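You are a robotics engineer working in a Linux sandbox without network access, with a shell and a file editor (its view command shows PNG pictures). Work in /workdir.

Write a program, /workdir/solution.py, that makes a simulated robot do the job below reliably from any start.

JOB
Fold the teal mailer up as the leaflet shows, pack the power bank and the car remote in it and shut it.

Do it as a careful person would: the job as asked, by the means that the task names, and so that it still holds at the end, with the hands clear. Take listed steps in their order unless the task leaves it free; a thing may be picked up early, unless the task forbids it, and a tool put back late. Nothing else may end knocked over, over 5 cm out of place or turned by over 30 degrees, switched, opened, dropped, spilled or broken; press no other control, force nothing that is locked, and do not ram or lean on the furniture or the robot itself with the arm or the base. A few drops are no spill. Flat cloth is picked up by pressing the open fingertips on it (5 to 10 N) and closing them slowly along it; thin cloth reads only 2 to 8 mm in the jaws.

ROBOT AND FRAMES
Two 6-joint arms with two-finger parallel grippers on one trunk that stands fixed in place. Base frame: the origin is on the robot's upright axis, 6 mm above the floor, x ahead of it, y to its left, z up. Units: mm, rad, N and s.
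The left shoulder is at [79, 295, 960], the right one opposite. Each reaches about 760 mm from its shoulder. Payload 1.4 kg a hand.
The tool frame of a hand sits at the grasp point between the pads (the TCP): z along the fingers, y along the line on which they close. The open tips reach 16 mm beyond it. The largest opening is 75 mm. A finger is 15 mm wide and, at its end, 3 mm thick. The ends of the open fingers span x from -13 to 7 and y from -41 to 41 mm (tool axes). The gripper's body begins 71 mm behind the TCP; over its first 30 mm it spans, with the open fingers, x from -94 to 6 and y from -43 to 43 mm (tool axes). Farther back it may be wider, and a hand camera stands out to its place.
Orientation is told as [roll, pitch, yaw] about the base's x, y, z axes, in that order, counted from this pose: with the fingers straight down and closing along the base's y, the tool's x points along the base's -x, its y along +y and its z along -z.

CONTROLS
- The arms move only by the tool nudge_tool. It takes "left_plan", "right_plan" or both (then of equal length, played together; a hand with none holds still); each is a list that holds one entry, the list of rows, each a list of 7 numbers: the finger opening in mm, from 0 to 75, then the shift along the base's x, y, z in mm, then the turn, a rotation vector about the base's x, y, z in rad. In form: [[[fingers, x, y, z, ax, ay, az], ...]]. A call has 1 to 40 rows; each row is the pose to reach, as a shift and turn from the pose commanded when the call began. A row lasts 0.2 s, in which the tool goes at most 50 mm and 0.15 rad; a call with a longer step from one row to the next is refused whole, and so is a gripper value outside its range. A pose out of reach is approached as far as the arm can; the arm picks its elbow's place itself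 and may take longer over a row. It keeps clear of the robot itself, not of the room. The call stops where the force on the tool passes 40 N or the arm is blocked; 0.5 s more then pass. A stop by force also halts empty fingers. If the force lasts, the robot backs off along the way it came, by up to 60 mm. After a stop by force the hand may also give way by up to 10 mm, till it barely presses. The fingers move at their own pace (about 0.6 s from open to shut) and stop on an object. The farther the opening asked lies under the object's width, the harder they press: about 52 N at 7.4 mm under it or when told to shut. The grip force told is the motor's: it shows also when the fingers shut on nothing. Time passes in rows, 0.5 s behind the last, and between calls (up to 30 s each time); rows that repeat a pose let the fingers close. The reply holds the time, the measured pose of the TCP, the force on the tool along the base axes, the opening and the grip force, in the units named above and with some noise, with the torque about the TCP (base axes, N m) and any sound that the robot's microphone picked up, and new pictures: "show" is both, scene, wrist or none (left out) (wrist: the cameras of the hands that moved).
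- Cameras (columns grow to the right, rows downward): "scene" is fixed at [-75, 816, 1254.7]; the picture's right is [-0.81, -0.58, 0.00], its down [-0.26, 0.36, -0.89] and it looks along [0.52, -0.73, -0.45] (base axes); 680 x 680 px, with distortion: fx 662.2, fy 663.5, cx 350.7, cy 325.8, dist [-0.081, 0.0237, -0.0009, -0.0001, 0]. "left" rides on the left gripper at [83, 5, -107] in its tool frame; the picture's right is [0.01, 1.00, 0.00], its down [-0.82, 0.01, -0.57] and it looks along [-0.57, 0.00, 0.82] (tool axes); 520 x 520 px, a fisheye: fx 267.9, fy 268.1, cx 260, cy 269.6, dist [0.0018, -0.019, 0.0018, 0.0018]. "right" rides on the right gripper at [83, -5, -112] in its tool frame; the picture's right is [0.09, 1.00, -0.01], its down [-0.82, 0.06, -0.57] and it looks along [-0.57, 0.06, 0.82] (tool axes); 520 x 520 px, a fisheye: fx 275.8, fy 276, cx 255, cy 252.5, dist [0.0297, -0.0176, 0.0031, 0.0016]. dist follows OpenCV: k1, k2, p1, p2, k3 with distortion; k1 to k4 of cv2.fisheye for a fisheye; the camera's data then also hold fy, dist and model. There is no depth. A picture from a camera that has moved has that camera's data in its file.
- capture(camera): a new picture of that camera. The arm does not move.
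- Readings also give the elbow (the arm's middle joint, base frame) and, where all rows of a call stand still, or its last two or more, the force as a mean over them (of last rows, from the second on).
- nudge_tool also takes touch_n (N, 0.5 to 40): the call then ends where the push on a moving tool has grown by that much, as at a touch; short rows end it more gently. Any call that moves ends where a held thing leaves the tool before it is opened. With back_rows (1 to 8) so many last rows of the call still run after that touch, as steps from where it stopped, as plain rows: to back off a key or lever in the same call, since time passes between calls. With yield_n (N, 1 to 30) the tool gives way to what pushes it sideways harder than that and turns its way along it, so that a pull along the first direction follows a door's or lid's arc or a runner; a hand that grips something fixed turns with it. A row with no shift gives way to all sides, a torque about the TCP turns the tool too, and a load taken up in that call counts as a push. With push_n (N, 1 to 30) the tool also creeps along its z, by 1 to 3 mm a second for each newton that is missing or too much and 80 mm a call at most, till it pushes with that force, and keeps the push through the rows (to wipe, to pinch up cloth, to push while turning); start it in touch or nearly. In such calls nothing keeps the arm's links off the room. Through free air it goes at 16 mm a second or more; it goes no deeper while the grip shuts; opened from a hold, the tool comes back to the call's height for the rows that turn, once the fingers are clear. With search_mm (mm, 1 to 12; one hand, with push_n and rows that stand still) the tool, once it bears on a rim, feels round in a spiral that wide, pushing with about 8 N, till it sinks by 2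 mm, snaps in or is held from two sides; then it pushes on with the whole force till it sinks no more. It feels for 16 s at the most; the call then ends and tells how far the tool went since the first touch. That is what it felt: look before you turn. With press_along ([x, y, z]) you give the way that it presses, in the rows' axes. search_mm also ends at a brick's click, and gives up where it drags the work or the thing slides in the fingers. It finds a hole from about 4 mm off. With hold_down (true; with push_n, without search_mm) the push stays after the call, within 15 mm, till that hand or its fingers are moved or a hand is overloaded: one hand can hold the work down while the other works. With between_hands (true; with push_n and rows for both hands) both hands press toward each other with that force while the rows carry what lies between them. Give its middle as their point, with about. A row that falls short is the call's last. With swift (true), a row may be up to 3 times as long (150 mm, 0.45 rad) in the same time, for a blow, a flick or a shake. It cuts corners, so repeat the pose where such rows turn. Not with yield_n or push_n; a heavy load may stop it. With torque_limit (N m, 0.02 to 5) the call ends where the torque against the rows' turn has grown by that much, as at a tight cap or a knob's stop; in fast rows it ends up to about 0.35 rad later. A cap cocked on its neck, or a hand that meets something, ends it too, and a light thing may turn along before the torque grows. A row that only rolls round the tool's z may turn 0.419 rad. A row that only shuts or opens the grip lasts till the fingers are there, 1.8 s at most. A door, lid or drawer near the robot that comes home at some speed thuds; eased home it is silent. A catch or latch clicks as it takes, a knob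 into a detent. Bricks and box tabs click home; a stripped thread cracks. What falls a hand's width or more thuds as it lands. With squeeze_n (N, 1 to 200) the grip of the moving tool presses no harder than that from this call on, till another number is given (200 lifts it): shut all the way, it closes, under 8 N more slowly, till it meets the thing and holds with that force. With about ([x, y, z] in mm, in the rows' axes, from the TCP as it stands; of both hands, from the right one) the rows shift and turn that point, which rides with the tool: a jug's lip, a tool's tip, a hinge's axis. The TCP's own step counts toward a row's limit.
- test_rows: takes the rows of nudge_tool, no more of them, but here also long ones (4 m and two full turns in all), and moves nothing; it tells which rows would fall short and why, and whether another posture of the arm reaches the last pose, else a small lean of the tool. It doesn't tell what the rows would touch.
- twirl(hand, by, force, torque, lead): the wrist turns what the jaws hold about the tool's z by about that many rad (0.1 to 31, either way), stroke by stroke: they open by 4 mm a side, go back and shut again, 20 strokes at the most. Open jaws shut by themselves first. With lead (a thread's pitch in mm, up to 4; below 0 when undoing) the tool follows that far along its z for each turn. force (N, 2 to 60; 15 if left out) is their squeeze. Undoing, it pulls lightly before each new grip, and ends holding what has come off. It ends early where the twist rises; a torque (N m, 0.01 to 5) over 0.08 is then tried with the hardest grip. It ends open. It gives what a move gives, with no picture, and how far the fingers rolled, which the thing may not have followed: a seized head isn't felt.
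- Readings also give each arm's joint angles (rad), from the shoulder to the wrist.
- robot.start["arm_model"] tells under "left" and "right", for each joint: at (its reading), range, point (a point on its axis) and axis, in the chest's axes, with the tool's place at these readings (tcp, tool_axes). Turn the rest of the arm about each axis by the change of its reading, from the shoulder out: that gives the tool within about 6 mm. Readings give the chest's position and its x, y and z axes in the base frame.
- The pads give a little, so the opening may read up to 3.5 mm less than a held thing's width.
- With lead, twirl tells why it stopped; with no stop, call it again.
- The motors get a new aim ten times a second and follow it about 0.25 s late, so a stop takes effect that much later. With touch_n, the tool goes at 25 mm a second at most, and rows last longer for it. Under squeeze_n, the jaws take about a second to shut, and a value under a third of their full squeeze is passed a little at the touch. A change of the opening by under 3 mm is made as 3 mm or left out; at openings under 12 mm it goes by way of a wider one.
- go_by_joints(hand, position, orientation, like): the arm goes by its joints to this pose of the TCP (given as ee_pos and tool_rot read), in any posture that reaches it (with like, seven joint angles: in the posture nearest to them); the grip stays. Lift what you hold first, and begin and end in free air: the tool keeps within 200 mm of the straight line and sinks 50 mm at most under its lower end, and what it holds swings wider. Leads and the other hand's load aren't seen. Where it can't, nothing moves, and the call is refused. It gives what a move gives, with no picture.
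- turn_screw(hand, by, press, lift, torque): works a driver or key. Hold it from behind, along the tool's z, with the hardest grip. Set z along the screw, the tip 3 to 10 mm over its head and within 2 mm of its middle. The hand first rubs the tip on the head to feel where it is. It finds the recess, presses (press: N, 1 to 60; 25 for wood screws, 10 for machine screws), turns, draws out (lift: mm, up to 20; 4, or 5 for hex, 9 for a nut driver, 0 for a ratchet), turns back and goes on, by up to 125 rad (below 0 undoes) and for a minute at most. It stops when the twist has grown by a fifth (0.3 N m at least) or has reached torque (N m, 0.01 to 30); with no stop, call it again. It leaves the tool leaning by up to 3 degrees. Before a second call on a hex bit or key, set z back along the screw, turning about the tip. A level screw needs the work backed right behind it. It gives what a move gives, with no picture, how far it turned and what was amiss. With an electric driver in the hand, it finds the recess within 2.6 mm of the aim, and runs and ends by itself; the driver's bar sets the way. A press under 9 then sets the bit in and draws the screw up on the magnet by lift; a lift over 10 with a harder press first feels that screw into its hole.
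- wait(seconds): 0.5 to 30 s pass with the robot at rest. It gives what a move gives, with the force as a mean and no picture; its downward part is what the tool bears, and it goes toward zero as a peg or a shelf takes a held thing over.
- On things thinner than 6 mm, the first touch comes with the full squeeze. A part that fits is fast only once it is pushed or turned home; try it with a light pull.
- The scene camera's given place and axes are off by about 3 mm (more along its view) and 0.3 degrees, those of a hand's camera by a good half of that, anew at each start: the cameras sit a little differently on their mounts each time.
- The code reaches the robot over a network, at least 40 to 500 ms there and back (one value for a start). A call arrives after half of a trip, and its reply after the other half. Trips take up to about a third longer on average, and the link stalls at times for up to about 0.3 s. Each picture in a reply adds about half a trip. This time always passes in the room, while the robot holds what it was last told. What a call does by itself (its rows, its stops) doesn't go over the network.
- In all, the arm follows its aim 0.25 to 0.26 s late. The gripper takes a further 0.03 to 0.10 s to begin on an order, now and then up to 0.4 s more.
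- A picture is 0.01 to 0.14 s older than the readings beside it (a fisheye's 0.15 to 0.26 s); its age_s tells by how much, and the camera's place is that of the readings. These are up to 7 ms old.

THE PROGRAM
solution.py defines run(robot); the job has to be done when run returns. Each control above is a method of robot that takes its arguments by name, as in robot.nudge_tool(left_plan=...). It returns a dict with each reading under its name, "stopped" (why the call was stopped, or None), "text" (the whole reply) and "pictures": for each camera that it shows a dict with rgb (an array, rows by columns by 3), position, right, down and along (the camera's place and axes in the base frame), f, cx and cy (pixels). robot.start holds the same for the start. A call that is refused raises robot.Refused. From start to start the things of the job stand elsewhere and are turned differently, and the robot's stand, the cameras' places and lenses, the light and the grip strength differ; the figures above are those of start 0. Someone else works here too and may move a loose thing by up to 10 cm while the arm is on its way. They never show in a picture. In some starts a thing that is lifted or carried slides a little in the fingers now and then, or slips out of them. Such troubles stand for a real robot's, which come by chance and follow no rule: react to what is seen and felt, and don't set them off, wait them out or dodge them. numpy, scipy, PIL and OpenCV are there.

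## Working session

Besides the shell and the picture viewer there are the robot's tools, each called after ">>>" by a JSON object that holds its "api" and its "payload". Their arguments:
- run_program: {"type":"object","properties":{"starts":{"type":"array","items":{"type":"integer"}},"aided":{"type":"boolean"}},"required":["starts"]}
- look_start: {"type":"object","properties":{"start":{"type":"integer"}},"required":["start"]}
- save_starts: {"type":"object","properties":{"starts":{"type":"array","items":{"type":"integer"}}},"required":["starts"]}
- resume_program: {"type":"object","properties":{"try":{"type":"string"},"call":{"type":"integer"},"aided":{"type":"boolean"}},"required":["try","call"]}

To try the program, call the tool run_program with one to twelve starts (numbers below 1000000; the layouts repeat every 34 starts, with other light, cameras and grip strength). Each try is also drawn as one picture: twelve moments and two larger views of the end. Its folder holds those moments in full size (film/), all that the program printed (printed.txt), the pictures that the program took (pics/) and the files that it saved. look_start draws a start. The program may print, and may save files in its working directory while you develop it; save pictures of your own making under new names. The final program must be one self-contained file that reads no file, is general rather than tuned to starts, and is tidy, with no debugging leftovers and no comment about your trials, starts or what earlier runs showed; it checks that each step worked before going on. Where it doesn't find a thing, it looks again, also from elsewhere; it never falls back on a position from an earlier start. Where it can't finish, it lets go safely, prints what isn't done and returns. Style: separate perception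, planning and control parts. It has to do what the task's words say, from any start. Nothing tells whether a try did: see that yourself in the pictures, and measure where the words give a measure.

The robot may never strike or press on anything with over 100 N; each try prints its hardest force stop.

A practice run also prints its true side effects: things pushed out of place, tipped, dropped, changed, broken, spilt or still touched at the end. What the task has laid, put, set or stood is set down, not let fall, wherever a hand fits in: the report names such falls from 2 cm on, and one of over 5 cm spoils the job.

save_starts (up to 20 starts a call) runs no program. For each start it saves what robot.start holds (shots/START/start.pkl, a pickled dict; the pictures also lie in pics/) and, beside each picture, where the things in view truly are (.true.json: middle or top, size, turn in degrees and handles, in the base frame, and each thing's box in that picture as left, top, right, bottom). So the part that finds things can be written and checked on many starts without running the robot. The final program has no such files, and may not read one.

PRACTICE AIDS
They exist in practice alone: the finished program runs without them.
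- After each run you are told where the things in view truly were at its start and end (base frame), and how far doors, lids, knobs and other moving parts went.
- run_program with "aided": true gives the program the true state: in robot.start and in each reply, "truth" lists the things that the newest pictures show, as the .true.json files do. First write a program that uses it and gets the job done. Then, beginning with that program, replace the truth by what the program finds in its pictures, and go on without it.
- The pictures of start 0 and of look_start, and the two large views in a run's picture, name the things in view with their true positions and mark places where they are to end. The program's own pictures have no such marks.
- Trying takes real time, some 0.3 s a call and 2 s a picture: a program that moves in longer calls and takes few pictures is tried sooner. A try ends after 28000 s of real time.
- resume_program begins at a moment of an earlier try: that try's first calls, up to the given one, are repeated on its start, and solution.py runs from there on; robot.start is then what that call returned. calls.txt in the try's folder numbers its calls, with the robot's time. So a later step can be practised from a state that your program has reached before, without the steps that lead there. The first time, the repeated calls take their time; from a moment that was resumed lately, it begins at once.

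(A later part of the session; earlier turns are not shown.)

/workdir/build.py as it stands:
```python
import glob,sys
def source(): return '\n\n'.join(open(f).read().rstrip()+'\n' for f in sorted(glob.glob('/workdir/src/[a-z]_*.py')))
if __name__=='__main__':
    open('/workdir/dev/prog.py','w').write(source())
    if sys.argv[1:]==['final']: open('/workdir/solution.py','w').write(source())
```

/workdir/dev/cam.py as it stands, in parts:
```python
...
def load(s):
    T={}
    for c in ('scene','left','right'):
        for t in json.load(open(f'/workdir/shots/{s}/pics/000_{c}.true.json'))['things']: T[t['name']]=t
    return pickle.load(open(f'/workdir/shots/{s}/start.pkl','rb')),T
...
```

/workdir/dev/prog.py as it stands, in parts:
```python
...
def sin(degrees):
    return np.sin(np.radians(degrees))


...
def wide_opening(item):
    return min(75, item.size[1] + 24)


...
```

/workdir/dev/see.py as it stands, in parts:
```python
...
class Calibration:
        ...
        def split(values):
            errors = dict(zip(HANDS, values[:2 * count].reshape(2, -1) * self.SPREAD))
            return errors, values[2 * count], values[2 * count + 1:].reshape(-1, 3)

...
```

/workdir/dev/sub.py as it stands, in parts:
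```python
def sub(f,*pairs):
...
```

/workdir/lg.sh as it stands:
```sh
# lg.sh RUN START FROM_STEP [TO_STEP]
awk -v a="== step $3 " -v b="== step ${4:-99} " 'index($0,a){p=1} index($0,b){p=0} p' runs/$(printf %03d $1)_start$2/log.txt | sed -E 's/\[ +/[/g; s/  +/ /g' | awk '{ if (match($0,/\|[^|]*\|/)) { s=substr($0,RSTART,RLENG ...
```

```bash
cd /workdir && cat src/d_perception.py
```

```text
# ================================================================ perception

class View:
    """A hand camera's picture, with the state of the arm that took it."""

    def __init__(self, picture, hand, joints, read_pose):
        self.hand, self.joints = hand, joints
        self.focal = np.array([picture['f'], picture['fy']])
        self.centre = np.array([picture['cx'], picture['cy']]) + 0.7
        self.distortion = [*picture['dist'][::-1], 1]
        u, _, v = np.linalg.svd(np.array([picture['right'], picture['down'], picture['along']]).T)
        self.camera = pose(u @ v, picture['position'])
        self.mount = inverse(read_pose) @ self.camera
        self.rgb = cv2.GaussianBlur(picture['rgb'].astype(np.float32), (0, 0), 0.7)
        red, green, blue = np.moveaxis(self.rgb, 2, 0)
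        self.strength = np.clip(green - red, -8, None)
        self.teal = ((green - red) / (green + red + 10) > 0.15) & (blue < 1.25 * green + 3) & (blue > 0.7 * green)
        self.clear = np.zeros(red.shape, np.uint8)
        cv2.circle(self.clear, self.centre.astype(int), int(1.03 * self.focal[0]), 1, -1)

    def project(self, points):
        """Pixels of points given in the camera's axes."""
        radius = np.maximum(np.hypot(points[..., 0], points[..., 1]), 1e-9)
        angle = np.arctan2(radius, points[..., 2])
        scale = angle * np.polyval(self.distortion, np.minimum(angle, 1.3) ** 2) / radius
        return points[..., :2] * scale[..., None] * self.focal + self.centre

    def pixels(self, points):
        return self.project(apply(inverse(self.camera), points))

    def hide(self, parts, margin):
        """Rule out the pixels behind convex parts, given by their corners in the base frame."""
        for part in parts:
            points = apply(inverse(self.camera), filled(part))
            ahead = points[points[:, 2] > 0]
            if len(ahead):
                cv2.fillConvexPoly(self.clear, cv2.convexHull(self.project(ahead).astype(np.int32)), 0)
        self.clear = cv2.erode(self.clear, None, iterations=margin, borderValue=0)

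    def without(self, mailer):
        view = copy.copy(self)
        view.clear = np.ones_like(self.clear)
        view.hide(mailer_parts(mailer), 2)
        view.clear &= self.clear
        return view

    @staticmethod
    def sample(image, pixels, order=0):
        return ndimage.map_coordinates(image, [pixels[..., 1], pixels[..., 0]], order=order)

    def teal_ends(self, pixels, normals, reach):
        """How far along each normal the teal ends, and whether it ends within reach at all."""
        steps = np.arange(-reach - 2.5, reach + 2.51, 0.5)
        line = pixels[:, None] + normals[:, None] * steps[:, None]
        strength, teal, clear = (np.lib.stride_tricks.sliding_window_view(self.sample(image, line, order), 11, axis=1)
                                 for image, order in ((self.strength, 1), (self.teal, 0), (self.clear, 0)))
        ends = teal[..., 1] & ~teal[..., 6:].all(axis=2) & (clear[..., 0] & clear[..., -1] > 0)
        drop = (strength[..., 4] - strength[..., 6]) * ends
        best = np.arange(len(pixels)), (drop * np.exp(-0.5 * (steps[5:-5] / reach) ** 2)).argmax(axis=1)
        window = strength[best]
        window[:, 5:] = np.minimum.accumulate(window[:, 5:], axis=1)
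        share = (window.mean(axis=1) - window[:, -1]) / np.maximum(window[:, 0] - window[:, -1], 1)
        return steps[5:-5][best[1]] + 5.5 * (np.clip(share, 0.2, 0.8) - 0.43), drop[best] > 2.5

    def match_rims(self, mailer, reach, chosen=slice(None)):
        """Pair the rim points that should show, as outline or as a brown cut edge, with where the teal ends."""
        placed = inverse(self.camera) @ unfold(mailer)
        owners, points, along, outward, creased = (
            values[chosen] for values in (BLANK.rim_owners, BLANK.rim, BLANK.along, BLANK.outward, BLANK.creased))
        to_eye = np.linalg.inv(placed)[owners, :3, 3] - points
        distance = np.linalg.norm(to_eye, axis=1, keepdims=True)
        aside = np.cross(along, to_eye) * np.sign(to_eye[:, 2:] + 1e-9)
        aside /= np.linalg.norm(aside, axis=1, keepdims=True)
        points = points + CARD / 2 * np.where(creased[:, None], aside, np.sign(to_eye[:, 2:]) * UP)
        seen = carried(placed, owners, points)
        pixel = carried(placed, owners, points + aside * distance / self.focal[0]) - seen
        unhidden = BLANK.first_hit(placed, seen) > 1 - 2 / distance[:, 0]
        outline = np.all([np.isinf(BLANK.first_hit(placed, seen + pixel * far)) for far in (3, 7, 11)], axis=0)
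        cut_shows = ~creased & (CARD * (to_eye * outward).sum(axis=1) * self.focal[0] > 1.2 * distance[:, 0] ** 2)
        pixels = self.project(seen)
        tangents = self.project(carried(placed, owners, points + along)) - pixels
        normals = tangents[:, ::-1] * [1, -1] / (np.linalg.norm(tangents, axis=1, keepdims=True) + 1e-9)
        normals *= np.sign(((self.project(seen + pixel) - pixels) * normals).sum(axis=1, keepdims=True))
        due = unhidden & (outline | cut_shows & (reach < 10)) & (self.sample(self.clear, pixels) > 0)
        offsets, found = self.teal_ends(pixels[due], normals[due], reach)
        ends = pixels[due] + normals[due] * offsets[:, None]
        return Matches(owners[due][found], points[due][found], ends[found], normals[due][found], due.sum())

    def match_outline(self, item, reach):
        """Pair points of an item's outline with where, coming from outside, the background's colour ends."""
        placed, hull = inverse(self.camera) @ item.place @ np.diag([*item.size, 1]), item_hull(item)
        seen = apply(placed, hull)
        ring = hull[cv2.convexHull((seen[:, :2] / np.maximum(seen[:, 2:], 1)).astype(np.float32), returnPoints=False)[:, 0]]
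        sides = np.roll(ring, -1, axis=0) - ring
        lengths = np.linalg.norm(sides * item.size, axis=1)
        stations = np.interp(np.arange(0, lengths.sum(), 4), np.r_[0, np.cumsum(lengths)], range(len(ring) + 1))
        points = ring[stations.astype(int)] + sides[stations.astype(int)] * (stations % 1)[:, None]
        pixels = self.project(apply(placed, points))
        tangents = self.project(apply(placed, points + 0.01 * sides[stations.astype(int)])) - pixels
        normals = tangents[:, ::-1] * [1, -1] / (np.linalg.norm(tangents, axis=1, keepdims=True) + 1e-12)
        steps = np.arange(reach + 2, -reach - 2.01, -0.25)
        line = pixels[:, None] + normals[:, None] * steps[:, None]
        colours = np.stack([self.sample(channel, line, 1) for channel in np.moveaxis(self.rgb, 2, 0)], -1)
        change = np.maximum.accumulate(np.linalg.norm(colours - colours[:, :1], axis=2), axis=1)
        offsets = steps[1:-5][(change[:, 6:] - change[:, :-6]).argmax(axis=1)]
        due = self.sample(self.clear, line).all(axis=1)
        found = due & (change[:, -1] > 0.2 * np.linalg.norm(colours[:, 0], axis=1))
        ends = pixels + normals * offsets[:, None]
        return Matches(np.zeros(found.sum(), int), points[found], ends[found], normals[found], due.sum())

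    def rim_errors(self, placed, matches):
        pixels = self.pixels(carried(placed, matches.owners, matches.points))
        return ((pixels - matches.pixels) * matches.normals).sum(axis=1)


Matches = namedtuple('Matches', 'owners points pixels normals due')

# How far an item on a level surface may be off: in place, in turn, and in the share of its size.
LYING = (10, 10, 0.3, 0.002, 0.002, 0.3, 0.04)


def robust_step(errors, spread, pull, scale):
    """A Gauss-Newton step under a Cauchy loss and a Gaussian prior centred on `pull`, and its covariance."""
    size = len(spread)
    base = errors(np.zeros(size))
    jacobian = np.array([(errors(change) - base) * 1e3 for change in np.diag(spread) * 1e-3]).T
    step = np.zeros(size)
    for _ in range(8):
        weighted = jacobian.T / (1 + ((base + jacobian @ step) / scale) ** 2) / (2 * scale) ** 2
        covariance = np.linalg.inv(weighted @ jacobian + np.eye(size))
        step = covariance @ (pull / spread - weighted @ base)
    return step * spread, covariance * np.outer(spread, spread)


def fit_mailer(views, expected, spread, loose, reaches):
    """Fit the mailer's place and its `loose` creases to the pictures.

    Gives the mailer, the covariance of its place, and how many rim points were found of how many were due.
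    """
    def changed(step):
        bent = {name: mailer.angles[name] + by for name, by in zip(loose, step[6:])}
        return Mailer(displaced(mailer.place, step), {**mailer.angles, **bent})

    def errors(step):
        placed = unfold(changed(step))
        return np.concatenate([view.rim_errors(placed, found) for view, found in zip(views, matches)])

    mailer, spread = expected, np.array([*spread, *loose.values()], float)
    for reach in reaches:
        matches = [view.match_rims(mailer, reach) for view in views]
        pull = [*difference(expected.place, mailer.place), *(expected.angles[name] - mailer.angles[name] for name in loose)]
        step, covariance = robust_step(errors, spread, np.array(pull), 0.2 * reach)
        mailer = changed(step)
    found = (np.abs(errors(np.zeros(len(spread)))) < 1.5).sum()
    return mailer, covariance[:6, :6], found, sum(some.due for some in matches)


def search_crease(views, mailer, crease, low, likely, high):
    """The mailer with one crease at the angle, within a range, at which most of the rims beyond it are found."""
    chosen = np.array([hangs_on(name, crease) for name in PANELS])[BLANK.rim_owners]
    angles = np.arange(low, high + 1, 3.0)
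    trials = [Mailer(mailer.place, {**mailer.angles, crease: angle}) for angle in angles]
    scores = [sum(len(some.owners) - 0.35 * some.due for some in (view.match_rims(trial, 3, chosen) for view in views))
              for trial in trials]
    return trials[int(np.argmax(ndimage.gaussian_filter1d(scores, 0.8) - 0.04 * np.abs(angles - likely)))]


def search_place(views, angles, height, yaws):
    """Rough place of a mailer of known shape: where, layer by layer, most of it falls on teal."""
    cell, half, layer = 5, 60, 30
    xs, ys = np.arange(-150, 1000, cell), np.arange(-700, 700, cell)
    points = carried(unfold(Mailer(np.eye(4), angles)), BLANK.face_owners, BLANK.face)
    levels = np.round(points[:, 2] / layer) * layer
    evidence = {}
    for level in np.unique(levels):
        grid = np.stack(np.meshgrid(xs, ys, [height + level]), -1)[:, :, 0]
        evidence[level] = sum(view.sample(view.clear * (2 * view.teal.astype(np.float32) - 1), view.pixels(grid))
                              for view in views)
    best = -np.inf, None
    for yaw in yaws:
        cells, total = np.round((points @ rz(yaw).T)[:, :2] / cell).astype(int) + half, 0
        for level, seen in evidence.items():
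            shape = np.zeros((2 * half + 1, 2 * half + 1), np.float32)
            np.add.at(shape, tuple(cells[np.abs(points[:, 2] - level) < 4].T[::-1]), 1 if level == 0 else layer / 8)
            total = total + cv2.matchTemplate(seen, shape, cv2.TM_CCORR)
        _, score, _, (column, row) = cv2.minMaxLoc(total)
        if score > best[0]:
            best = score, pose(rz(yaw), [xs[column + half], ys[row + half], height])
    return best[1]


def covered_area(view, mailer):
    """How much of the open box's floor is covered by things of another hue than the card."""
    placed = inverse(view.camera) @ unfold(mailer)
    floor = apply(placed[0], corners(np.arange(-76, 77, 2), np.arange(-46, 47, 2), [16]))
    floor = view.project(floor[BLANK.first_hit(placed, floor) > 1])
    card = view.project(carried(placed, BLANK.face_owners, BLANK.face))
    card = card[view.sample(view.teal & view.clear, card) > 0]
    hues = np.moveaxis(np.diff(np.log(view.rgb + 4)), 2, 0)
    odd = np.linalg.norm([view.sample(hue, floor) - np.median(view.sample(hue, card)) for hue in hues], axis=0) > 0.22
    return 4 * (odd & (view.sample(view.clear, floor) > 0)).sum()


def teal_above(view, place):
    """The share of teal in the space just over the box, which is empty once the lid is down."""
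    view = view.without(Mailer(place, SHUT))
    pixels = view.pixels(apply(place, corners(range(-70, 71, 4), range(-44, 21, 4), WALL + np.arange(4, 25, 2))))
    return view.sample(view.teal & view.clear, pixels).sum() / max(1, view.sample(view.clear, pixels).sum())


def fit_item(views, expected, spread, reaches):
    """Fit an item's place and size to the pictures; gives it with a measure of the fit, which is 1 at best."""
    def changed(step):
        return Item(item.name, item.place @ pose(rotation(step[3:6]), step[:3]), item.size * [1 + step[6], 1 + step[6], 1])

    def errors(step):
        _, place, size = changed(step)
        return np.concatenate([view.rim_errors((place * [*size, 1])[None], found) for view, found in zip(views, matches)])

    item = expected
    for reach in reaches:
        matches = [view.match_outline(item, reach) for view in views]
        pull = [*difference(inverse(item.place) @ expected.place, np.eye(4)), expected.size[0] / item.size[0] - 1]
        item = changed(robust_step(errors, np.array(spread, float), np.array(pull), 0.25 * reach)[0])
    share = (np.abs(errors(np.zeros(7))) < 1.8).sum() / max(35, sum(some.due for some in matches))
    return item, share - 3 * max(0, abs(item.size[0] / USUAL_SIZES[item.name][0] - 1) - 0.09)


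class Ground:
    """What the pictures together show at one height, as a map seen from above."""

    CELL = 4
    PLACES = np.stack(np.meshgrid(np.arange(60, 900, CELL), np.arange(-740, 741, CELL), [0], indexing='ij'), -1)[:, :, 0]

    def __init__(self, views, height):
        self.places, layers = self.PLACES + UP * height, []
        for view in views:
            pixels, rays = view.pixels(self.places).astype(np.float32), view.camera[:3, 3] - self.places
            colour = np.log(cv2.remap(view.rgb, pixels, None, cv2.INTER_LINEAR) + 8)
            colour[(view.sample(view.clear, pixels) == 0) | (rays[..., 2] < 0.4 * np.linalg.norm(rays, axis=2))] = np.nan
            layers.append(np.dstack([colour, np.linalg.norm(np.gradient(colour, axis=(0, 1)), axis=(0, 3))]))
        layers = np.sort(layers, axis=0)
        median = np.take_along_axis(layers, (np.isfinite(layers).sum(axis=0, keepdims=True) - 1) // 2, 0)[0]
        self.colour, self.roughness = median[..., :3], median[..., 3]

    @classmethod
    def cells(cls, points):
        cells = np.round((points - cls.PLACES[0, 0])[..., :2] / cls.CELL)
        return np.clip(cells, 0, np.array(cls.PLACES.shape[:2]) - 1).astype(int)

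    @classmethod
    def hull(cls, cells):
        """The mask of the cells' convex hull."""
        hull = cv2.convexHull(np.ascontiguousarray(cells[:, ::-1], np.int32))
        return cv2.fillConvexPoly(np.zeros(cls.PLACES.shape[:2], np.uint8), hull, 1) > 0

    @classmethod
    def distance(cls, mask, border=False):
        """For each cell, how far it is from the mask; with `border`, all beyond the map belongs to the mask."""
        return ndimage.distance_transform_edt(~np.pad(mask, 1, constant_values=border))[1:-1, 1:-1] * cls.CELL

    def spots(self):
        """Rough places of the small things that are much darker or bluer than what lies around them."""
        red, _, blue = np.moveaxis(np.where(np.isnan(self.colour), np.nanmedian(self.colour, axis=(0, 1)), self.colour), 2, 0)
        levels = [np.clip(45 * level, 0, 255).astype(np.uint8) for level in (red, red - blue + 3)]
        oddness = np.max([(cv2.medianBlur(level, 41) - level.astype(float)) / 45 for level in levels], axis=0)
        for least in (0.4, 0.25, 0.15):
            labels, count = ndimage.label(ndimage.binary_opening(ndimage.binary_fill_holes(oddness > least), iterations=2))
            for label in range(1, count + 1):
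                spot = self.places[labels == label]
                if 1000 < len(spot) * self.CELL ** 2 < 9000:
                    yield pose(rz(bearing(np.linalg.eigh(np.cov(spot.T))[1][:, -1])), spot.mean(axis=0))


class Table:
    """Where the table's top ends and what stands on it, apart from the given convex parts."""

    def __init__(self, ground, parts):
        covered = np.any([ground.hull(ground.cells(part)) for part in parts], axis=0)
        away, hue, smooth = ground.distance(covered), np.diff(ground.colour), ground.roughness < 0.025
        plain = smooth & (np.linalg.norm(hue - np.median(hue[smooth & (away < 100)], axis=0), axis=2) < 0.13)
        labels, count = ndimage.label(ground.distance(~ndimage.binary_fill_holes(plain)) > 20)
        shares = np.bincount(labels[(labels > 0) & (away < 100)], minlength=count + 1)
        if not shares.any():
            raise NotSeen('the table top is not to be seen')
        bare = ground.distance(shares[labels] > 0.25 * shares.max()) <= 24
        top = ground.hull(np.argwhere(bare))
        taken = ground.distance(~top | ndimage.binary_fill_holes(bare | (away < 30))) > 24
        self.inside, self.free = ground.distance(~top, True), ground.distance(taken, True) - 24

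    def room(self, points):
        """How far the points are within the edge."""
        return self.inside[tuple(Ground.cells(points).T)]

    def clearance(self, points):
        """How far the points are from what stands on the table."""
        return self.free[tuple(Ground.cells(points).T)]


def search_item(views, name, height, expected=()):
    """The item at each place on the table where something looks like it, the best first."""
    found = []
    for place in (*expected, *Ground(views, height).spots()):
        seeing = [view for view in views if view.sample(view.clear, view.pixels(place[None, :3, 3]))[0]]
        nearest = sorted(seeing, key=lambda view: np.linalg.norm(view.camera[:3, 3] - place[:3, 3]))[:3]
        if nearest:
            found.append(fit_item(nearest, Item(name, place, USUAL_SIZES[name]), LYING, (10, 8, 6, 4, 3, 3)))
    return sorted(found, key=lambda fit: -fit[1])


class Calibration:
    """The arms' and cameras' errors, the table's height and the blank's places, adjusted to sightings of the blank."""

    SPREAD = np.array([0.015] * 3 + [0.05, 0.015, 0.06] + [0.015, 0.015, 0.01, 0.003, 0.005]
                      + [6, 4, 3, 0.008, 0.015, 0.01] + [2, 2, 3] + [0.005] * 3)
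    SLACK = np.diag([0.4] * 3 + [0.002] * 3) ** 2

    def __init__(self, arms, height):
        self.arms, self.height = arms, height
        self.errors = {hand: np.zeros(len(self.SPREAD)) for hand in HANDS}
        self.places, self.sightings, self.covariance = [], [], None

    def camera(self, view, change=0):
        errors = self.errors[view.hand] + change
        tool = self.arms[view.hand].true_pose(view.joints, errors)
        return tool @ view.mount @ pose(rotation(errors[20:]), errors[17:20])

    def place(self, index=-1):
        x, y, yaw = self.places[index]
        return pose(rotation(UP * yaw), [x, y, self.height])

    def add(self, view, place, covariance, touched):
        """Take in where a view shows the blank. It gets a new place if it was touched or the old one does not fit."""
        lever = np.eye(6)
        lever[:3, 3:] = np.cross(np.eye(3), place[:3, 3] - view.camera[:3, 3]).T
        weight = np.linalg.cholesky(np.linalg.inv(covariance + lever @ self.SLACK @ lever.T)).T
        sighting = view, inverse(view.camera) @ place, weight
        if touched or self.surprise(sighting) > 80:
            self.places.append(np.array([*place[:2, 3], np.radians(bearing(place[:, 0]))]))
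        self.sightings.append((*sighting, len(self.places) - 1))
        for _ in range(2):
            self.adjust()

    def linearised(self, view, seen, weight, index):
        """A sighting's weighted misfit, and its derivatives by all that is adjusted."""
        count = len(self.SPREAD)
        misfit, *varied = (difference(self.camera(view, change) @ seen, self.place(index))
                           for change in [0, *np.diag(self.SPREAD) * 1e-3])
        jacobian = np.zeros((6, 2 * count + 1 + 3 * len(self.places)))
        jacobian[:, HANDS.index(view.hand) * count + np.arange(count)] = (varied - misfit).T * 1e3
        jacobian[[2, 0, 1, 5], 2 * count + np.array([0, 3 * index + 1, 3 * index + 2, 3 * index + 3])] = -1
        return weight @ misfit, weight @ jacobian

    def surprise(self, sighting):
        """By how much a sighting's squared misfit would fall if the blank had been moved."""
        misfit, jacobian = self.linearised(*sighting, len(self.places) - 1)
        still, free = jacobian @ self.covariance @ jacobian.T + np.eye(6), jacobian[:, -3:] * [100, 100, 1]
        return misfit @ (np.linalg.inv(still) - np.linalg.inv(still + free @ free.T)) @ misfit

    def adjust(self):
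        count = 2 * len(self.SPREAD)
        pull = -np.concatenate([self.errors[hand] / self.SPREAD for hand in HANDS] + [np.zeros(1 + 3 * len(self.places))])
        information = np.diag(np.where(np.arange(len(pull)) < count, 1, 1e-6))
        for sighting in self.sightings:
            misfit, jacobian = self.linearised(*sighting)
            weighted = jacobian.T / np.sqrt(1 + (misfit / 2) ** 2)
            information += weighted @ jacobian
            pull -= weighted @ misfit
        self.covariance = np.linalg.inv(information)
        step = self.covariance @ pull
        for hand, change in zip(HANDS, step[:count].reshape(2, -1)):
            self.errors[hand] = self.arms[hand].errors = self.errors[hand] + change * self.SPREAD
        self.height += step[count]
        self.places = list(self.places + step[count + 1:].reshape(-1, 3))
```

```bash
cd /workdir && cat src/e_eyes.py; cat dev/wrap.py; cat dev/t15.py; cat brief.sh; cat dev/sub.py
```

```text
class Eyes:
    """Takes pictures with the hands' cameras and keeps what they have shown."""

    FREE, ON_TABLE = (30, 30, 30, 0.1, 0.1, 0.1), (15, 15, 1, 0.004, 0.004, 0.1)
    WIDE, CLOSE = (24, 24, 16, 12, 8, 5, 3, 3, 2), (8, 6, 4, 3, 3, 2)
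    USUAL_TABLE = 740.0

    def __init__(self, rig):
        self.rig = rig
        self.calibration = Calibration(rig.arms, self.USUAL_TABLE)
        self.mailer, self.table, self.items = None, None, {}
        self.touched, self.locked, self.worked = True, set(), {}

    @property
    def surface(self):
        return self.calibration.height - CARD / 2

    def view(self, hand):
        rig = self.rig
        picture = rig.picture(hand)
        view = View(picture, hand, rig.joints(hand), rig.read_pose(hand))
        view.camera = self.calibration.camera(view)
        parts = [apply(rig.true_pose(each), part) for each in HANDS
                 for part in gripper_parts(rig.opening(each)) + (wrist_parts() if each != hand else [])]
        for each in HANDS:
            _, shoulder, elbow, wrist = rig.arms[each].forward(rig.joints(each))[1][:4]
            parts += [(corners(*[(-45, 45)] * 3) + np.array(link)[:, None]).reshape(-1, 3)
                      for link in ((shoulder, elbow), (elbow, wrist)) if each != hand]
        view.hide(parts, 6)
        return view

    def sight_blank(self, view):
        """Look for the flat blank and, if it is in view, improve the calibration by it."""
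        calibration = self.calibration
        for anew in (False, True)[self.mailer is None:]:
            place = search_place([view], FLAT, calibration.height, range(0, 360, 4)) if anew else self.mailer.place
            mailer, covariance, found, due = fit_mailer([view], Mailer(place, FLAT), self.FREE, {}, self.WIDE)
            if found > max(80, 0.7 * due):
                calibration.add(view, mailer.place, covariance, self.touched)
                self.mailer, self.touched = Mailer(calibration.place(), FLAT), False
                return True
        return False

    def expect(self, worked):
        """Take note of the least, the likely and the greatest angle at which creases will be found next."""
        self.worked = {name: limits for name, limits in {**self.worked, **worked}.items() if name not in self.locked}

    def follow_mailer(self, views):
        """Find the mailer again, and the angles of the creases that were worked on."""
        height, worked = self.calibration.height, self.worked
        likely = {**self.mailer.angles, **{name: limits[1] for name, limits in worked.items()}}
        loose = {name: 12 if name in worked else 6 if abs(likely[name]) > 8 else 1
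                 for name in list(PANELS)[1:] if name not in self.locked}
        for anew, angles in itertools.product((False, True), (likely, self.mailer.angles)):
            place = search_place(views, angles, height, range(0, 360, 4)) if anew else self.mailer.place
            mailer = fit_mailer(views, Mailer(place, angles), self.ON_TABLE, loose, self.WIDE)[0]._replace(angles=angles)
            for name in filter(worked.get, PANELS):
                mailer = search_crease(views, mailer, name, *worked[name])
            mailer, _, found, due = fit_mailer(views, mailer, self.ON_TABLE, loose, self.CLOSE)
            if found > max(50, 0.6 * due):
                self.mailer, self.worked = Mailer(levelled(mailer.place, height), mailer.angles), {}
                return True
        return False

    def lock(self, angles):
        """Take note of creases that can no longer move."""
        self.mailer = Mailer(self.mailer.place, {**self.mailer.angles, **angles})
        self.locked |= set(angles)
        self.expect({})

    def sight_item(self, views, name, sure):
        """Look for an item on the table; with `sure`, only a close fit counts."""
        views = [view.without(self.mailer) for view in views]
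        expected = [self.items[name].place] if name in self.items else []
        for item, fit in search_item(views, name, self.surface + USUAL_SIZES[name][2] / 2, expected):
            among_others = self.table.clearance(item.place[:3, 3]) < 0
            if fit > (0.75 if sure or among_others else 0.55) and self.table.room(item.place[:3, 3]) > 0:
                self.items[name] = item
                return True
        return False

    def map_table(self, views):
        """Find the items and the free table in pictures that were taken while the calibration went on."""
        for view in views:
            view.camera = self.calibration.camera(view)
        ground = Ground([view.without(self.mailer) for view in views], self.surface)
        self.table = Table(ground, mailer_parts(self.mailer))
        for name in USUAL_SIZES:
            self.sight_item(views, name, sure=False)
        self.table = Table(ground, mailer_parts(self.mailer) + [
            apply(item.place, item_hull(item) * item.size) for item in self.items.values()])
"""development wrapper: logs truth against estimates, saves state at step boundaries for resume"""
import prog, pickle, glob, os, sys, time, traceback, cam
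from prog import *
np.set_printoptions(suppress=True,linewidth=200,precision=1)
NAMES={'front wall':'front','back wall':'back','lid':'lid','tuck flap':'tuck'}
for s_ in HANDS: NAMES.update({s_+' '+a:s_+' '+b for a,b in (('front ear','front ear'),('back ear','back ear'),('outer wall','outer'),('wall top','top'),('inner wall','inner'),('lid wing','wing'))})
def short(k): return ''.join(w[0] for w in k.split()) if ' ' in k else k
def _get(v):
    d={k:x for k,x in v.__dict__.items() if k not in ('rgb','strength','teal','clear')}; d['clear']=cv2.imencode('.png',v.clear)[1]; return d
def _set(v,d):
    _init(v,dict(d['lens'],rgb=cv2.imdecode(d['png'],1)),d['hand'],d['joints'],np.eye(4)); v.__dict__.update(d); v.clear=cv2.imdecode(d['clear'],0)
_init=View.__init__
def _new(v,p,*a): _init(v,p,*a); v.lens={k:x for k,x in p.items() if k!='rgb'}; v.png=cv2.imencode('.png',p['rgb'])[1]
View.__init__,View.__getstate__,View.__setstate__=_new,_get,_set
def _copy(v):
    o=View.__new__(View); o.__dict__.update(v.__dict__); return o
View.__copy__=_copy
def readlog(f):
    o=[]
    with open(f,'rb') as f:
        while 1:
            try:o.append(pickle.load(f))
            except EOFError: return o
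class Log: pass
D=Log(); D.n=0; D.ang={}; D.things={}; D.old={}; D.f=None
def say(*a): print(*a,file=D.f or sys.stdout,flush=True)
def keep(kind,*a):
    with open('keep.pkl','ab') as f: pickle.dump((kind,D.n,dict(D.ang),dict(D.things),*a),f)
class Spy:
    def __init__(s,robot): s.r=robot; s.start=dict(robot.start); s.Refused=robot.Refused; s.see(s.start)
    def see(s,r):
        for t in r.get('truth',[]):
            if 'now' in t: D.ang[NAMES[t['name'][12:]]]=t['now']
            else: D.things[t['name']]=t
    def __getattr__(s,k):
        def call(**a):
            r=getattr(s.r,k)(**a); D.n+=1; s.see(r)
            for l in r.get('text','').splitlines():
                if l.strip() and not re.match(r'(left|right)(_| joints allow|:| camera)|time|chest|truth|pic|taken',l): say('   >',D.n,l[:170])
            return r
        return call
def true_place():
    m=D.things['teal mailer']; return pose(rz(m['yaw']),m['centre'])
def state():
    m=D.things.get('teal mailer'); ch={k:v for k,v in D.ang.items() if abs(v-D.old.get(k,0))>1.5}; D.old.update(ch)
    return ('|%d %d y%d%s|'%(*m['centre'][:2],m['yaw'],' t%d'%m['tilt'] if m['tilt'] else '') if m else '')+' '.join('%s=%.0f'%(short(k),v) for k,v in ch.items())
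def caller():
    f=sys._getframe(2)
    while f.f_code.co_name in ('move','run','look_from','rise','rest','tour','examine','<dictcomp>','<listcomp>','<lambda>'): f=f.f_back
    return '%s+%d'%(f.f_code.co_name,f.f_lineno-f.f_code.co_firstlineno)
_run=Rig.run
def spied(s,plans,*a,**k):
    try: _run(s,plans,*a,**k)
    finally:
        m=D.job.eyes.mailer; A=np.eye(3) if m is None else m.place[:3,:3].T; r=s.reply
        say(D.n,caller(),*['%s e%s F%s o%.0f/%.0f'%(h[0],(A@(apply(s.true_pose(h),tip())-apply(w[-1].pose,tip()))).round().astype(int),(A@r[h+'_force']).round().astype(int),r[h+'_opening'],r[h+'_grip_force']) for h,w in plans.items()],state(),*['tab %.1f %.1f'%(88.3+58*cos(o)+6.9*cos(o+t)+59*cos(o+t+i),58*sin(o)+6.9*sin(o+t)+59*sin(o+t+i)) for o,t,i in [[D.ang.get(h+' '+n,0) for n in ('outer','top','inner')] for h in list(plans)[:1]] if caller().startswith('latch')])
        with open('ord.pkl','ab') as f: pickle.dump((r['time'],D.n,s.ordered,s.jaws,s.clicks,m,D.job.eyes.items,D.ang,D.things),f)
Rig.run=spied
_follow=Eyes.follow_mailer
def follow(s,views):
    worked=s.worked; before=s.mailer; t0=time.process_time(); ok=_follow(s,views); keep('follow',views,before,worked,s.mailer,ok,s.calibration.height)
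    if D.ang:
        say('   SEEN' if ok else '   NOT SEEN','%.0fs'%(time.process_time()-t0),s.mailer.place[:2,3],'%.1f'%bearing(s.mailer.place[:,0]),*['%s=%.0f(%.0f)'%(short(k),v,D.ang.get(k,0)) for k,v in s.mailer.angles.items() if k in worked or abs(v-D.ang.get(k,0))>5])
        if D.cheat and (not ok or max(abs(v-D.ang.get(k,0)) for k,v in s.mailer.angles.items())>10):
            m=fit_mailer(views,Mailer(s.fix@true_place(),{**FLAT,**D.ang}),s.ON_TABLE,{},s.CLOSE); say('   CHEAT',m[2:]); m=m[0]
            s.mailer=Mailer(pose(rz(bearing(m.place[:,0])),[*m.place[:2,3],s.calibration.height]),m.angles); return True
    else: say('   SEEN' if ok else '   NOT SEEN',s.mailer.place[:2,3],'%.1f'%bearing(s.mailer.place[:,0]),*['%s=%.0f'%(short(k),v) for k,v in s.mailer.angles.items() if k in worked or abs(v-before.angles[k])>5])
    return ok
Eyes.follow_mailer=follow
_map=Eyes.map_table
def map_table(s,views):
    try: _map(s,views)
    finally: keep('survey',views,s.mailer.place)
    if D.things: s.fix=s.mailer.place@inverse(true_place())
Eyes.map_table=map_table
_item=Eyes.sight_item
def sight_item(s,views,name,sure):
    ok=_item(s,views,name,sure); t=D.things.get(name); it=s.items.get(name)
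    if len(views)<12: keep('item',views,name,s.mailer,ok,it)
    say('   ITEM',name,*((it.place[:2,3],round(bearing(it.place[:,0])),it.size[:2]) if ok else ['NOT SEEN']),t and (t['centre'],t['yaw'],t['size'],t['tilt']))
    return ok
Eyes.sight_item=sight_item
_cov=prog.covered_area
def cov(v,m):
    a=_cov(v,m); say('   COVERED',a,*[(k,apply(inverse(true_place()),t['centre']).round(),round(wrap(t['yaw']-D.things['teal mailer']['yaw'],180)),t['tilt'],t['size']) for k,t in D.things.items() if k in USUAL_SIZES]); return a
prog.covered_area=cov
_above=prog.teal_above
def above(*a):
    s=_above(*a); say('   ABOVE %.2f'%s); return s
prog.teal_above=above; prog.print=lambda *a: say('== SAYS',*a)
def main(robot,until=None,first=None,after=None,cheat=False,src=(),retry=True):
    D.cheat=cheat
    D.f=open('log.txt','w'); t0=time.process_time(); spy=Spy(robot); begin=0; start=os.getcwd().split('start')[-1]
    if robot.start['time']>0:
        now=robot.start['time']; tm=lambda f:float(f.split('_')[-1][:-4]); dirs=['/workdir/runs/%03d_start%s'%(k,start) for k in src]
        f=max((f for d in dirs for f in glob.glob(d+'/state_*.pkl') if tm(f)<now+.1),key=tm)
        job,begin,D.n,D.ang,D.things=pickle.load(open(f,'rb')); g=job.rig; g.robot=spy
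        later=[o for d in dirs if os.path.exists(d+'/ord.pkl') for o in readlog(d+'/ord.pkl') if tm(f)+.1<o[0]<now+.1]
        if later: _,D.n,g.ordered,g.jaws,g.clicks,job.eyes.mailer,job.eyes.items,D.ang,D.things=later[-1]; g.reply={**g.reply,**robot.start}; begin=99
    else: job=Job(spy)
    D.job=job; job.eyes.__dict__.setdefault('worked',{})
    try:
        for i,(name,step) in enumerate(job.steps()):
            if i<(begin if first is None else first): continue
            say('== step',i,name); job.persist(step) if retry else step()
            job.rig.robot=None; reply=job.rig.reply; job.rig.reply={k:v for k,v in reply.items() if k!='pictures'}
            pickle.dump((job,i+1,D.n,D.ang,D.things),open('state_%d_%d_%.1f.pkl'%(i+1,D.n,reply['time']),'wb')); job.rig.robot=spy
            if i==until: break
        if after: after(job)
        elif until is None: job.retreat()
        say('== DONE')
    except Trouble as e: say('== FAILED',type(e).__name__,e)
    except Exception: say('== CRASH',traceback.format_exc())
    say('cpu %.0f'%(time.process_time()-t0),{short(k):round(v) for k,v in D.ang.items()})
"""map of grasp feasibility for the bank: per cell, how many of 12 yaws have no grasp"""
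import sys; sys.path.insert(0,'/workdir/dev')
from wrap import *
import mock
g=mock.Mock(12).g
from multiprocessing import Pool
def cell(p): return sum(choose_grasp(g,RIGHT,Item(BANK,pose(rz(a),[p[0],-p[1],745]),USUAL_SIZES[BANK]),False) is None for a in range(0,180,15))
if __name__=='__main__':
    ys=range(100,601,100); print('    ',*['%3d'%y for y in ys])
    for x in (200,230,260,290,350,600,660,720): print(x,':',*['%3d'%n for n in Pool(2).map(cell,[(x,y) for y in ys])])
# brief.sh RUN: per start, calls per step and anything unusual
for d in runs/$(printf %03d $1)_start*; do echo "#### $d"; awk '/^[0-9]+ /{n=$1} /^== step/{printf "%s@%s ",$3,n} /^== (SAYS|FAILED|CRASH|DONE)|NOT SEEN|passed its limit|blocked|thud|ABOVE|reach:/{printf "\n  [%s] %s\n",n,substr($0,1,130)}' $d/log.txt | grep -v '^$'; done
def sub(f,*pairs):
    import glob
    p=glob.glob('/workdir/src/%s_*.py'%f)[0] if len(f)==1 else '/workdir/'+f; s=open(p).read()
    for a,b in zip(pairs[::2],pairs[1::2]):
        if isinstance(a,tuple):
            i=s.index(a[0]); j=s.index(a[1],i) if a[1] else len(s); s=s[:i]+b+s[j:]
        else:
            assert a in s,a; s=s.replace(a,b)
    open(p,'w').write(s)
```

```bash
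cd /workdir && ls shots | sort -n | tr '\n' ' '; python3 - <<'E'
import json,glob
for s in range(34):
    T={}
    for f in glob.glob('shots/%d/pics/*.true.json'%s):
        d=json.load(open(f)); d=d if isinstance(d,list) else d.get('things',d)
        for t in d:
            if 'centre' in t: T[t['name']]=t
    print(s,' '.join('%s(%d,%d,y%d)'%(k.split()[-1][:4],*T[k]['centre'][:2],T[k]['yaw']) for k in ('teal mailer','power bank','car remote') if k in T))
E
cat dev/mock.py | head -60
```

```text
0 1 2 3 4 5 6 7 8 9 10 11 12 13 14 15 16 17 18 19 20 21 22 23 24 25 26 27 28 29 30 31 32 33 0 mail(460,-10,y77) bank(431,468,y-153) remo(590,-259,y85)
1 mail(518,-56,y158) bank(342,-346,y-149) remo(591,182,y-10)
2 mail(487,46,y160) bank(560,312,y-114) remo(600,-445,y50)
3 mail(375,-70,y-84) bank(441,-447,y-145) remo(339,217,y-136)
4 mail(397,-94,y-35) bank(497,-446,y-175) remo(377,178,y-160)
5 mail(406,21,y-59) bank(459,-326,y-155) remo(280,311,y70)
6 mail(436,122,y-62) bank(446,-158,y70) remo(319,436,y101)
7 mail(289,-32,y-98) bank(430,204,y85) remo(296,-424,y-146)
8 mail(445,-78,y140) bank(525,120,y105) remo(231,-407,y-144)
9 mail(463,13,y-24) bank(389,336,y144) remo(431,-344,y91)
10 mail(449,126,y-61) bank(436,426,y-3) remo(549,-157,y153)
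11 mail(402,40,y158) bank(374,-301,y-148) remo(405,512,y1)
12 mail(392,65,y-2) bank(265,-281,y162) remo(344,495,y-21)
13 mail(456,-25,y-51) bank(532,-329,y23) remo(450,233,y-4)
14 mail(444,14,y-102) bank(296,-270,y-100) remo(466,353,y82)
15 mail(307,205,y155) bank(358,375,y-124) remo(547,-147,y-63)
16 mail(490,34,y46) bank(471,-195,y57) remo(646,318,y-163)
17 mail(460,21,y-62) bank(403,-304,y-73) remo(359,314,y103)
18 mail(469,135,y-122) bank(492,-294,y32) remo(536,402,y82)
19 mail(393,123,y-116) bank(560,-249,y-36) remo(273,292,y-99)
20 mail(365,151,y-105) bank(423,-146,y-139) remo(358,444,y-146)
21 mail(461,-30,y-82) bank(620,270,y-110) remo(635,-188,y14)
22 mail(383,-29,y-91) bank(547,-272,y104) remo(282,168,y119)
23 mail(483,145,y169) bank(454,348,y74) remo(379,-298,y-83)
24 mail(358,-118,y114) bank(349,-383,y38) remo(441,245,y-68)
25 mail(489,-101,y-60) bank(421,354,y137) remo(502,-339,y106)
26 mail(490,155,y39) bank(665,-206,y52) remo(368,492,y138)
27 mail(452,-17,y-91) bank(521,287,y-98) remo(495,-349,y-1)
28 mail(516,54,y47) bank(457,319,y37) remo(655,-404,y133)
29 mail(476,67,y152) bank(437,336,y-125) remo(357,-288,y155)
30 mail(313,40,y-96) bank(409,-264,y-106) remo(449,328,y-91)
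31 mail(395,73,y-41) bank(298,537,y26) remo(407,-184,y139)
32 mail(319,-45,y-87) bank(333,-458,y61) remo(396,190,y-18)
33 mail(483,67,y-147) bank(441,305,y73) remo(449,-358,y-71)
"""python dev/mock.py START x_c side [first last]: kinematic dry run of the job's steps"""
import sys,os; sys.path.insert(0,'/workdir/dev')
import wrap as W
from wrap import *
from scipy.spatial.transform import Rotation as Rot
def caller():
    f=sys._getframe(2)
    while f.f_code.co_name in ('move','run','look_from','rise','rest','tour','examine','send','rows','command','nudge_tool'): f=f.f_back
    return '%s+%d'%(f.f_code.co_name,f.f_lineno-f.f_code.co_firstlineno)
NOTES={}
def note(kind,v): k=(caller(),kind); NOTES[k]=max(NOTES.get(k,-1e9),v)
def real_hand(op):
    f=gripper_parts(op)[:2]
    return np.vstack([filled(p) for p in f+[corners((-94,6),(-43,43),(-53,-101)),corners((-75,-13),(-31,31),(-101,-165)),corners((68,98),(-15,15),(-95,-125))]])[::3]
class Mock:
    class Refused(Exception): pass
    def __init__(s,n):
        d,s.T=cam.load(n); s.start=dict(d); s.r=dict(s.start); s.g=Rig(s); s.q={h:s.g.joints(h) for h in HANDS}; s.P=dict(s.g.ordered); s.hold=0; s.n=0
    def nudge_tool(s,**k):
        s.r=r=dict(s.r); r['stopped']=None; r['text']='click'*caller().startswith('latch'); A=dict(s.P); hs=[h for h in HANDS if h+'_plan' in k]; s.n+=1
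        for i in range(len(k[hs[0]+'_plan'][0])):
            for h in hs:
                row=k[h+'_plan'][0][i]; G=displaced(A[h],np.array(row[1:])); d=difference(G,s.P[h])
                assert np.linalg.norm(d[:3])<=50 and np.linalg.norm(d[3:])<=.15 and 0<=row[0]<=75
                q=s.g.arms[h].solve(G,s.q[h]); L=s.g.arms[h].limits
                if q is None or (q<L[:,0]).any() or (q>L[:,1]).any(): note(h+' OUT OF REACH',999 if q is None else np.argmax(np.maximum(L[:,0]-q,q-L[:,1]))+1)
                if q is not None: s.q[h]=q
                s.P[h]=G; r[h+'_ee_pos']=G[:3,3].tolist(); r[h+'_tool_rot']=Rot.from_matrix(G[:3,:3]@leaning(180).T).as_euler('xyz').tolist()
                r[h+'_joint angles']=np.insert(s.q[h],2,0).tolist(); r[h+'_opening']=max(row[0],62) if k.get('squeeze_n',200)<15 and row[0]>20 else max(s.hold,row[0])
            r['time']+=.2; C={}
            for h in HANDS:
                _,pts,ax=s.g.arms[h].forward(s.q[h]); c=apply(s.P[h],[-44,0,-166]); out=ax[4]*np.sign(ax[4]@(pts[4]-c))
                C[h]=np.vstack([apply(s.P[h],real_hand(r[h+'_opening']))]+[p+30*np.vstack([np.eye(3),-np.eye(3)]) for p in (c,c+45*out,pts[3])])
                if meets_trunk(C[h]+[5,0,5]): note(h+' trunk',1)
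                if C[h][-60:,2].min()<s.z+12: note(h+' wrist low',s.z-C[h][-60:,2].min())
            d,ix=spatial.KDTree(C[LEFT]).query(C[RIGHT]); j=d.argmin(); d=d[j]
            if d<35: note('hands near',-d)
            if d<20 and os.environ.get('V'): print(caller(),round(d),apply(inverse(s.P[LEFT]),C[LEFT][ix[j]]),apply(inverse(s.P[RIGHT]),C[RIGHT][j]),apply(inverse(e.mailer.place),C[RIGHT][j]))
        r['time']+=.7; return r
_cmd=Arm.command
def command(s,way,joints):
    if os.environ.get('NF'): way=way._replace(force=None)
    if s.posture(way,joints,.02) is None:
        o=_cmd(s,way._replace(force=None),joints); note('leant',np.degrees(np.linalg.norm(difference(o[0],way.pose)[3:])))
    return _cmd(s,way,joints)
Arm.command=command; Rig.run=W._run
REST=dict(front=84,back=88,lid=0,tuck=16,ear=80,outer=45,top=0,inner=0,wing=100)
def follow(s,views):
    worked,s.worked=s.worked,{}
    a=dict(s.mailer.angles)
    for k,(lo,li,hi) in worked.items(): a[k]=16 if li==10 else li
    s.mailer=Mailer(s.mailer.place,a); return True
Eyes.follow_mailer=follow; Eyes.view=lambda s,h:None; Eyes.sight_blank=lambda s,v:True; Eyes.sight_item=lambda s,*a,**k:True; Job.check_hold=lambda *a:None
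def cov(v,m): cov.n+=5000; return cov.n
cov.n=0; prog.covered_area=cov; Job.check_card=lambda *a:None; prog.teal_above=lambda *a:0
class Tab:
    room=clearance=lambda s,p:np.full(p.shape[:-1],300.)
if __name__=='__main__':
    n,xc,side=map(int,sys.argv[1:4]); first,last=map(int,sys.argv[4:6] or (1,99))
    m=Mock(n); job=Job(m); e=job.eyes; t=m.T['teal mailer']; m.z=e.calibration.height=t['centre'][2]; e.table=Tab()
```

```bash
cd /workdir && python3 - <<'E'
import sys; sys.path.insert(0,'dev')
from sub import sub
sub('f','(25, 35, 15, 45, 5, 55, -8)','(25, 35, 15, 45, 5, 55, -8, -20, -30)',
"height = 4 - item.size[2] / 2 + max(0, wide_opening(item) / 2 * sin(roll) - 2)",
"height = 4 - item.size[2] / 2 + max(0, wide_opening(item) / 2 * sin(roll) - 2) + max(0, -11 * sin(lean))")
E
python3 build.py; time python3 dev/t15.py; cat dev/t12.py; bash lg.sh 83 30 1 1 | grep ITEM; bash lg.sh 83 30 8 8 | grep ITEM
```

```text
     100 200 300 400 500 600
200 :   7   7   7   7   0   0
230 :   0   0   0   0   0   0
260 :   0   0   0   0   0   0
290 :   0   0   0   0   0   0
350 :   0   0   0   0   0   0
600 :   0   0   0   0   0   1
660 :   1   0   0   0   1   2
720 :   3   2   1   2   3   8
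import sys; sys.path.insert(0,'/workdir/dev')
from wrap import *
L=[e for e in readlog(sys.argv[1]+'/keep.pkl') if e[0]=='item']
ims=[]
for i in map(int,sys.argv[2:]):
    _,n,ang,things,views,name,mailer,ok,it=L[i]
    vs=[v.without(mailer) for v in views]; v=vs[0]; im=np.ascontiguousarray(np.clip(v.rgb*(0.6+0.4*v.clear[...,None]),0,255).astype(np.uint8))
    for item,fit in search_item(vs,name,mailer.place[2,3]-1.5+8):
        print(n,name,item.place[:3,3],item.size,fit)
        m=v.match_outline(item,3)
        for p in m.pixels: cv2.circle(im,p.astype(int),1,(255,0,0),-1)
    ims.append(im)
cv2.imwrite('/tmp/a.png',np.hstack(ims)[...,::-1])
real	0m46.470s
user	1m19.831s
sys	0m0.138s
```

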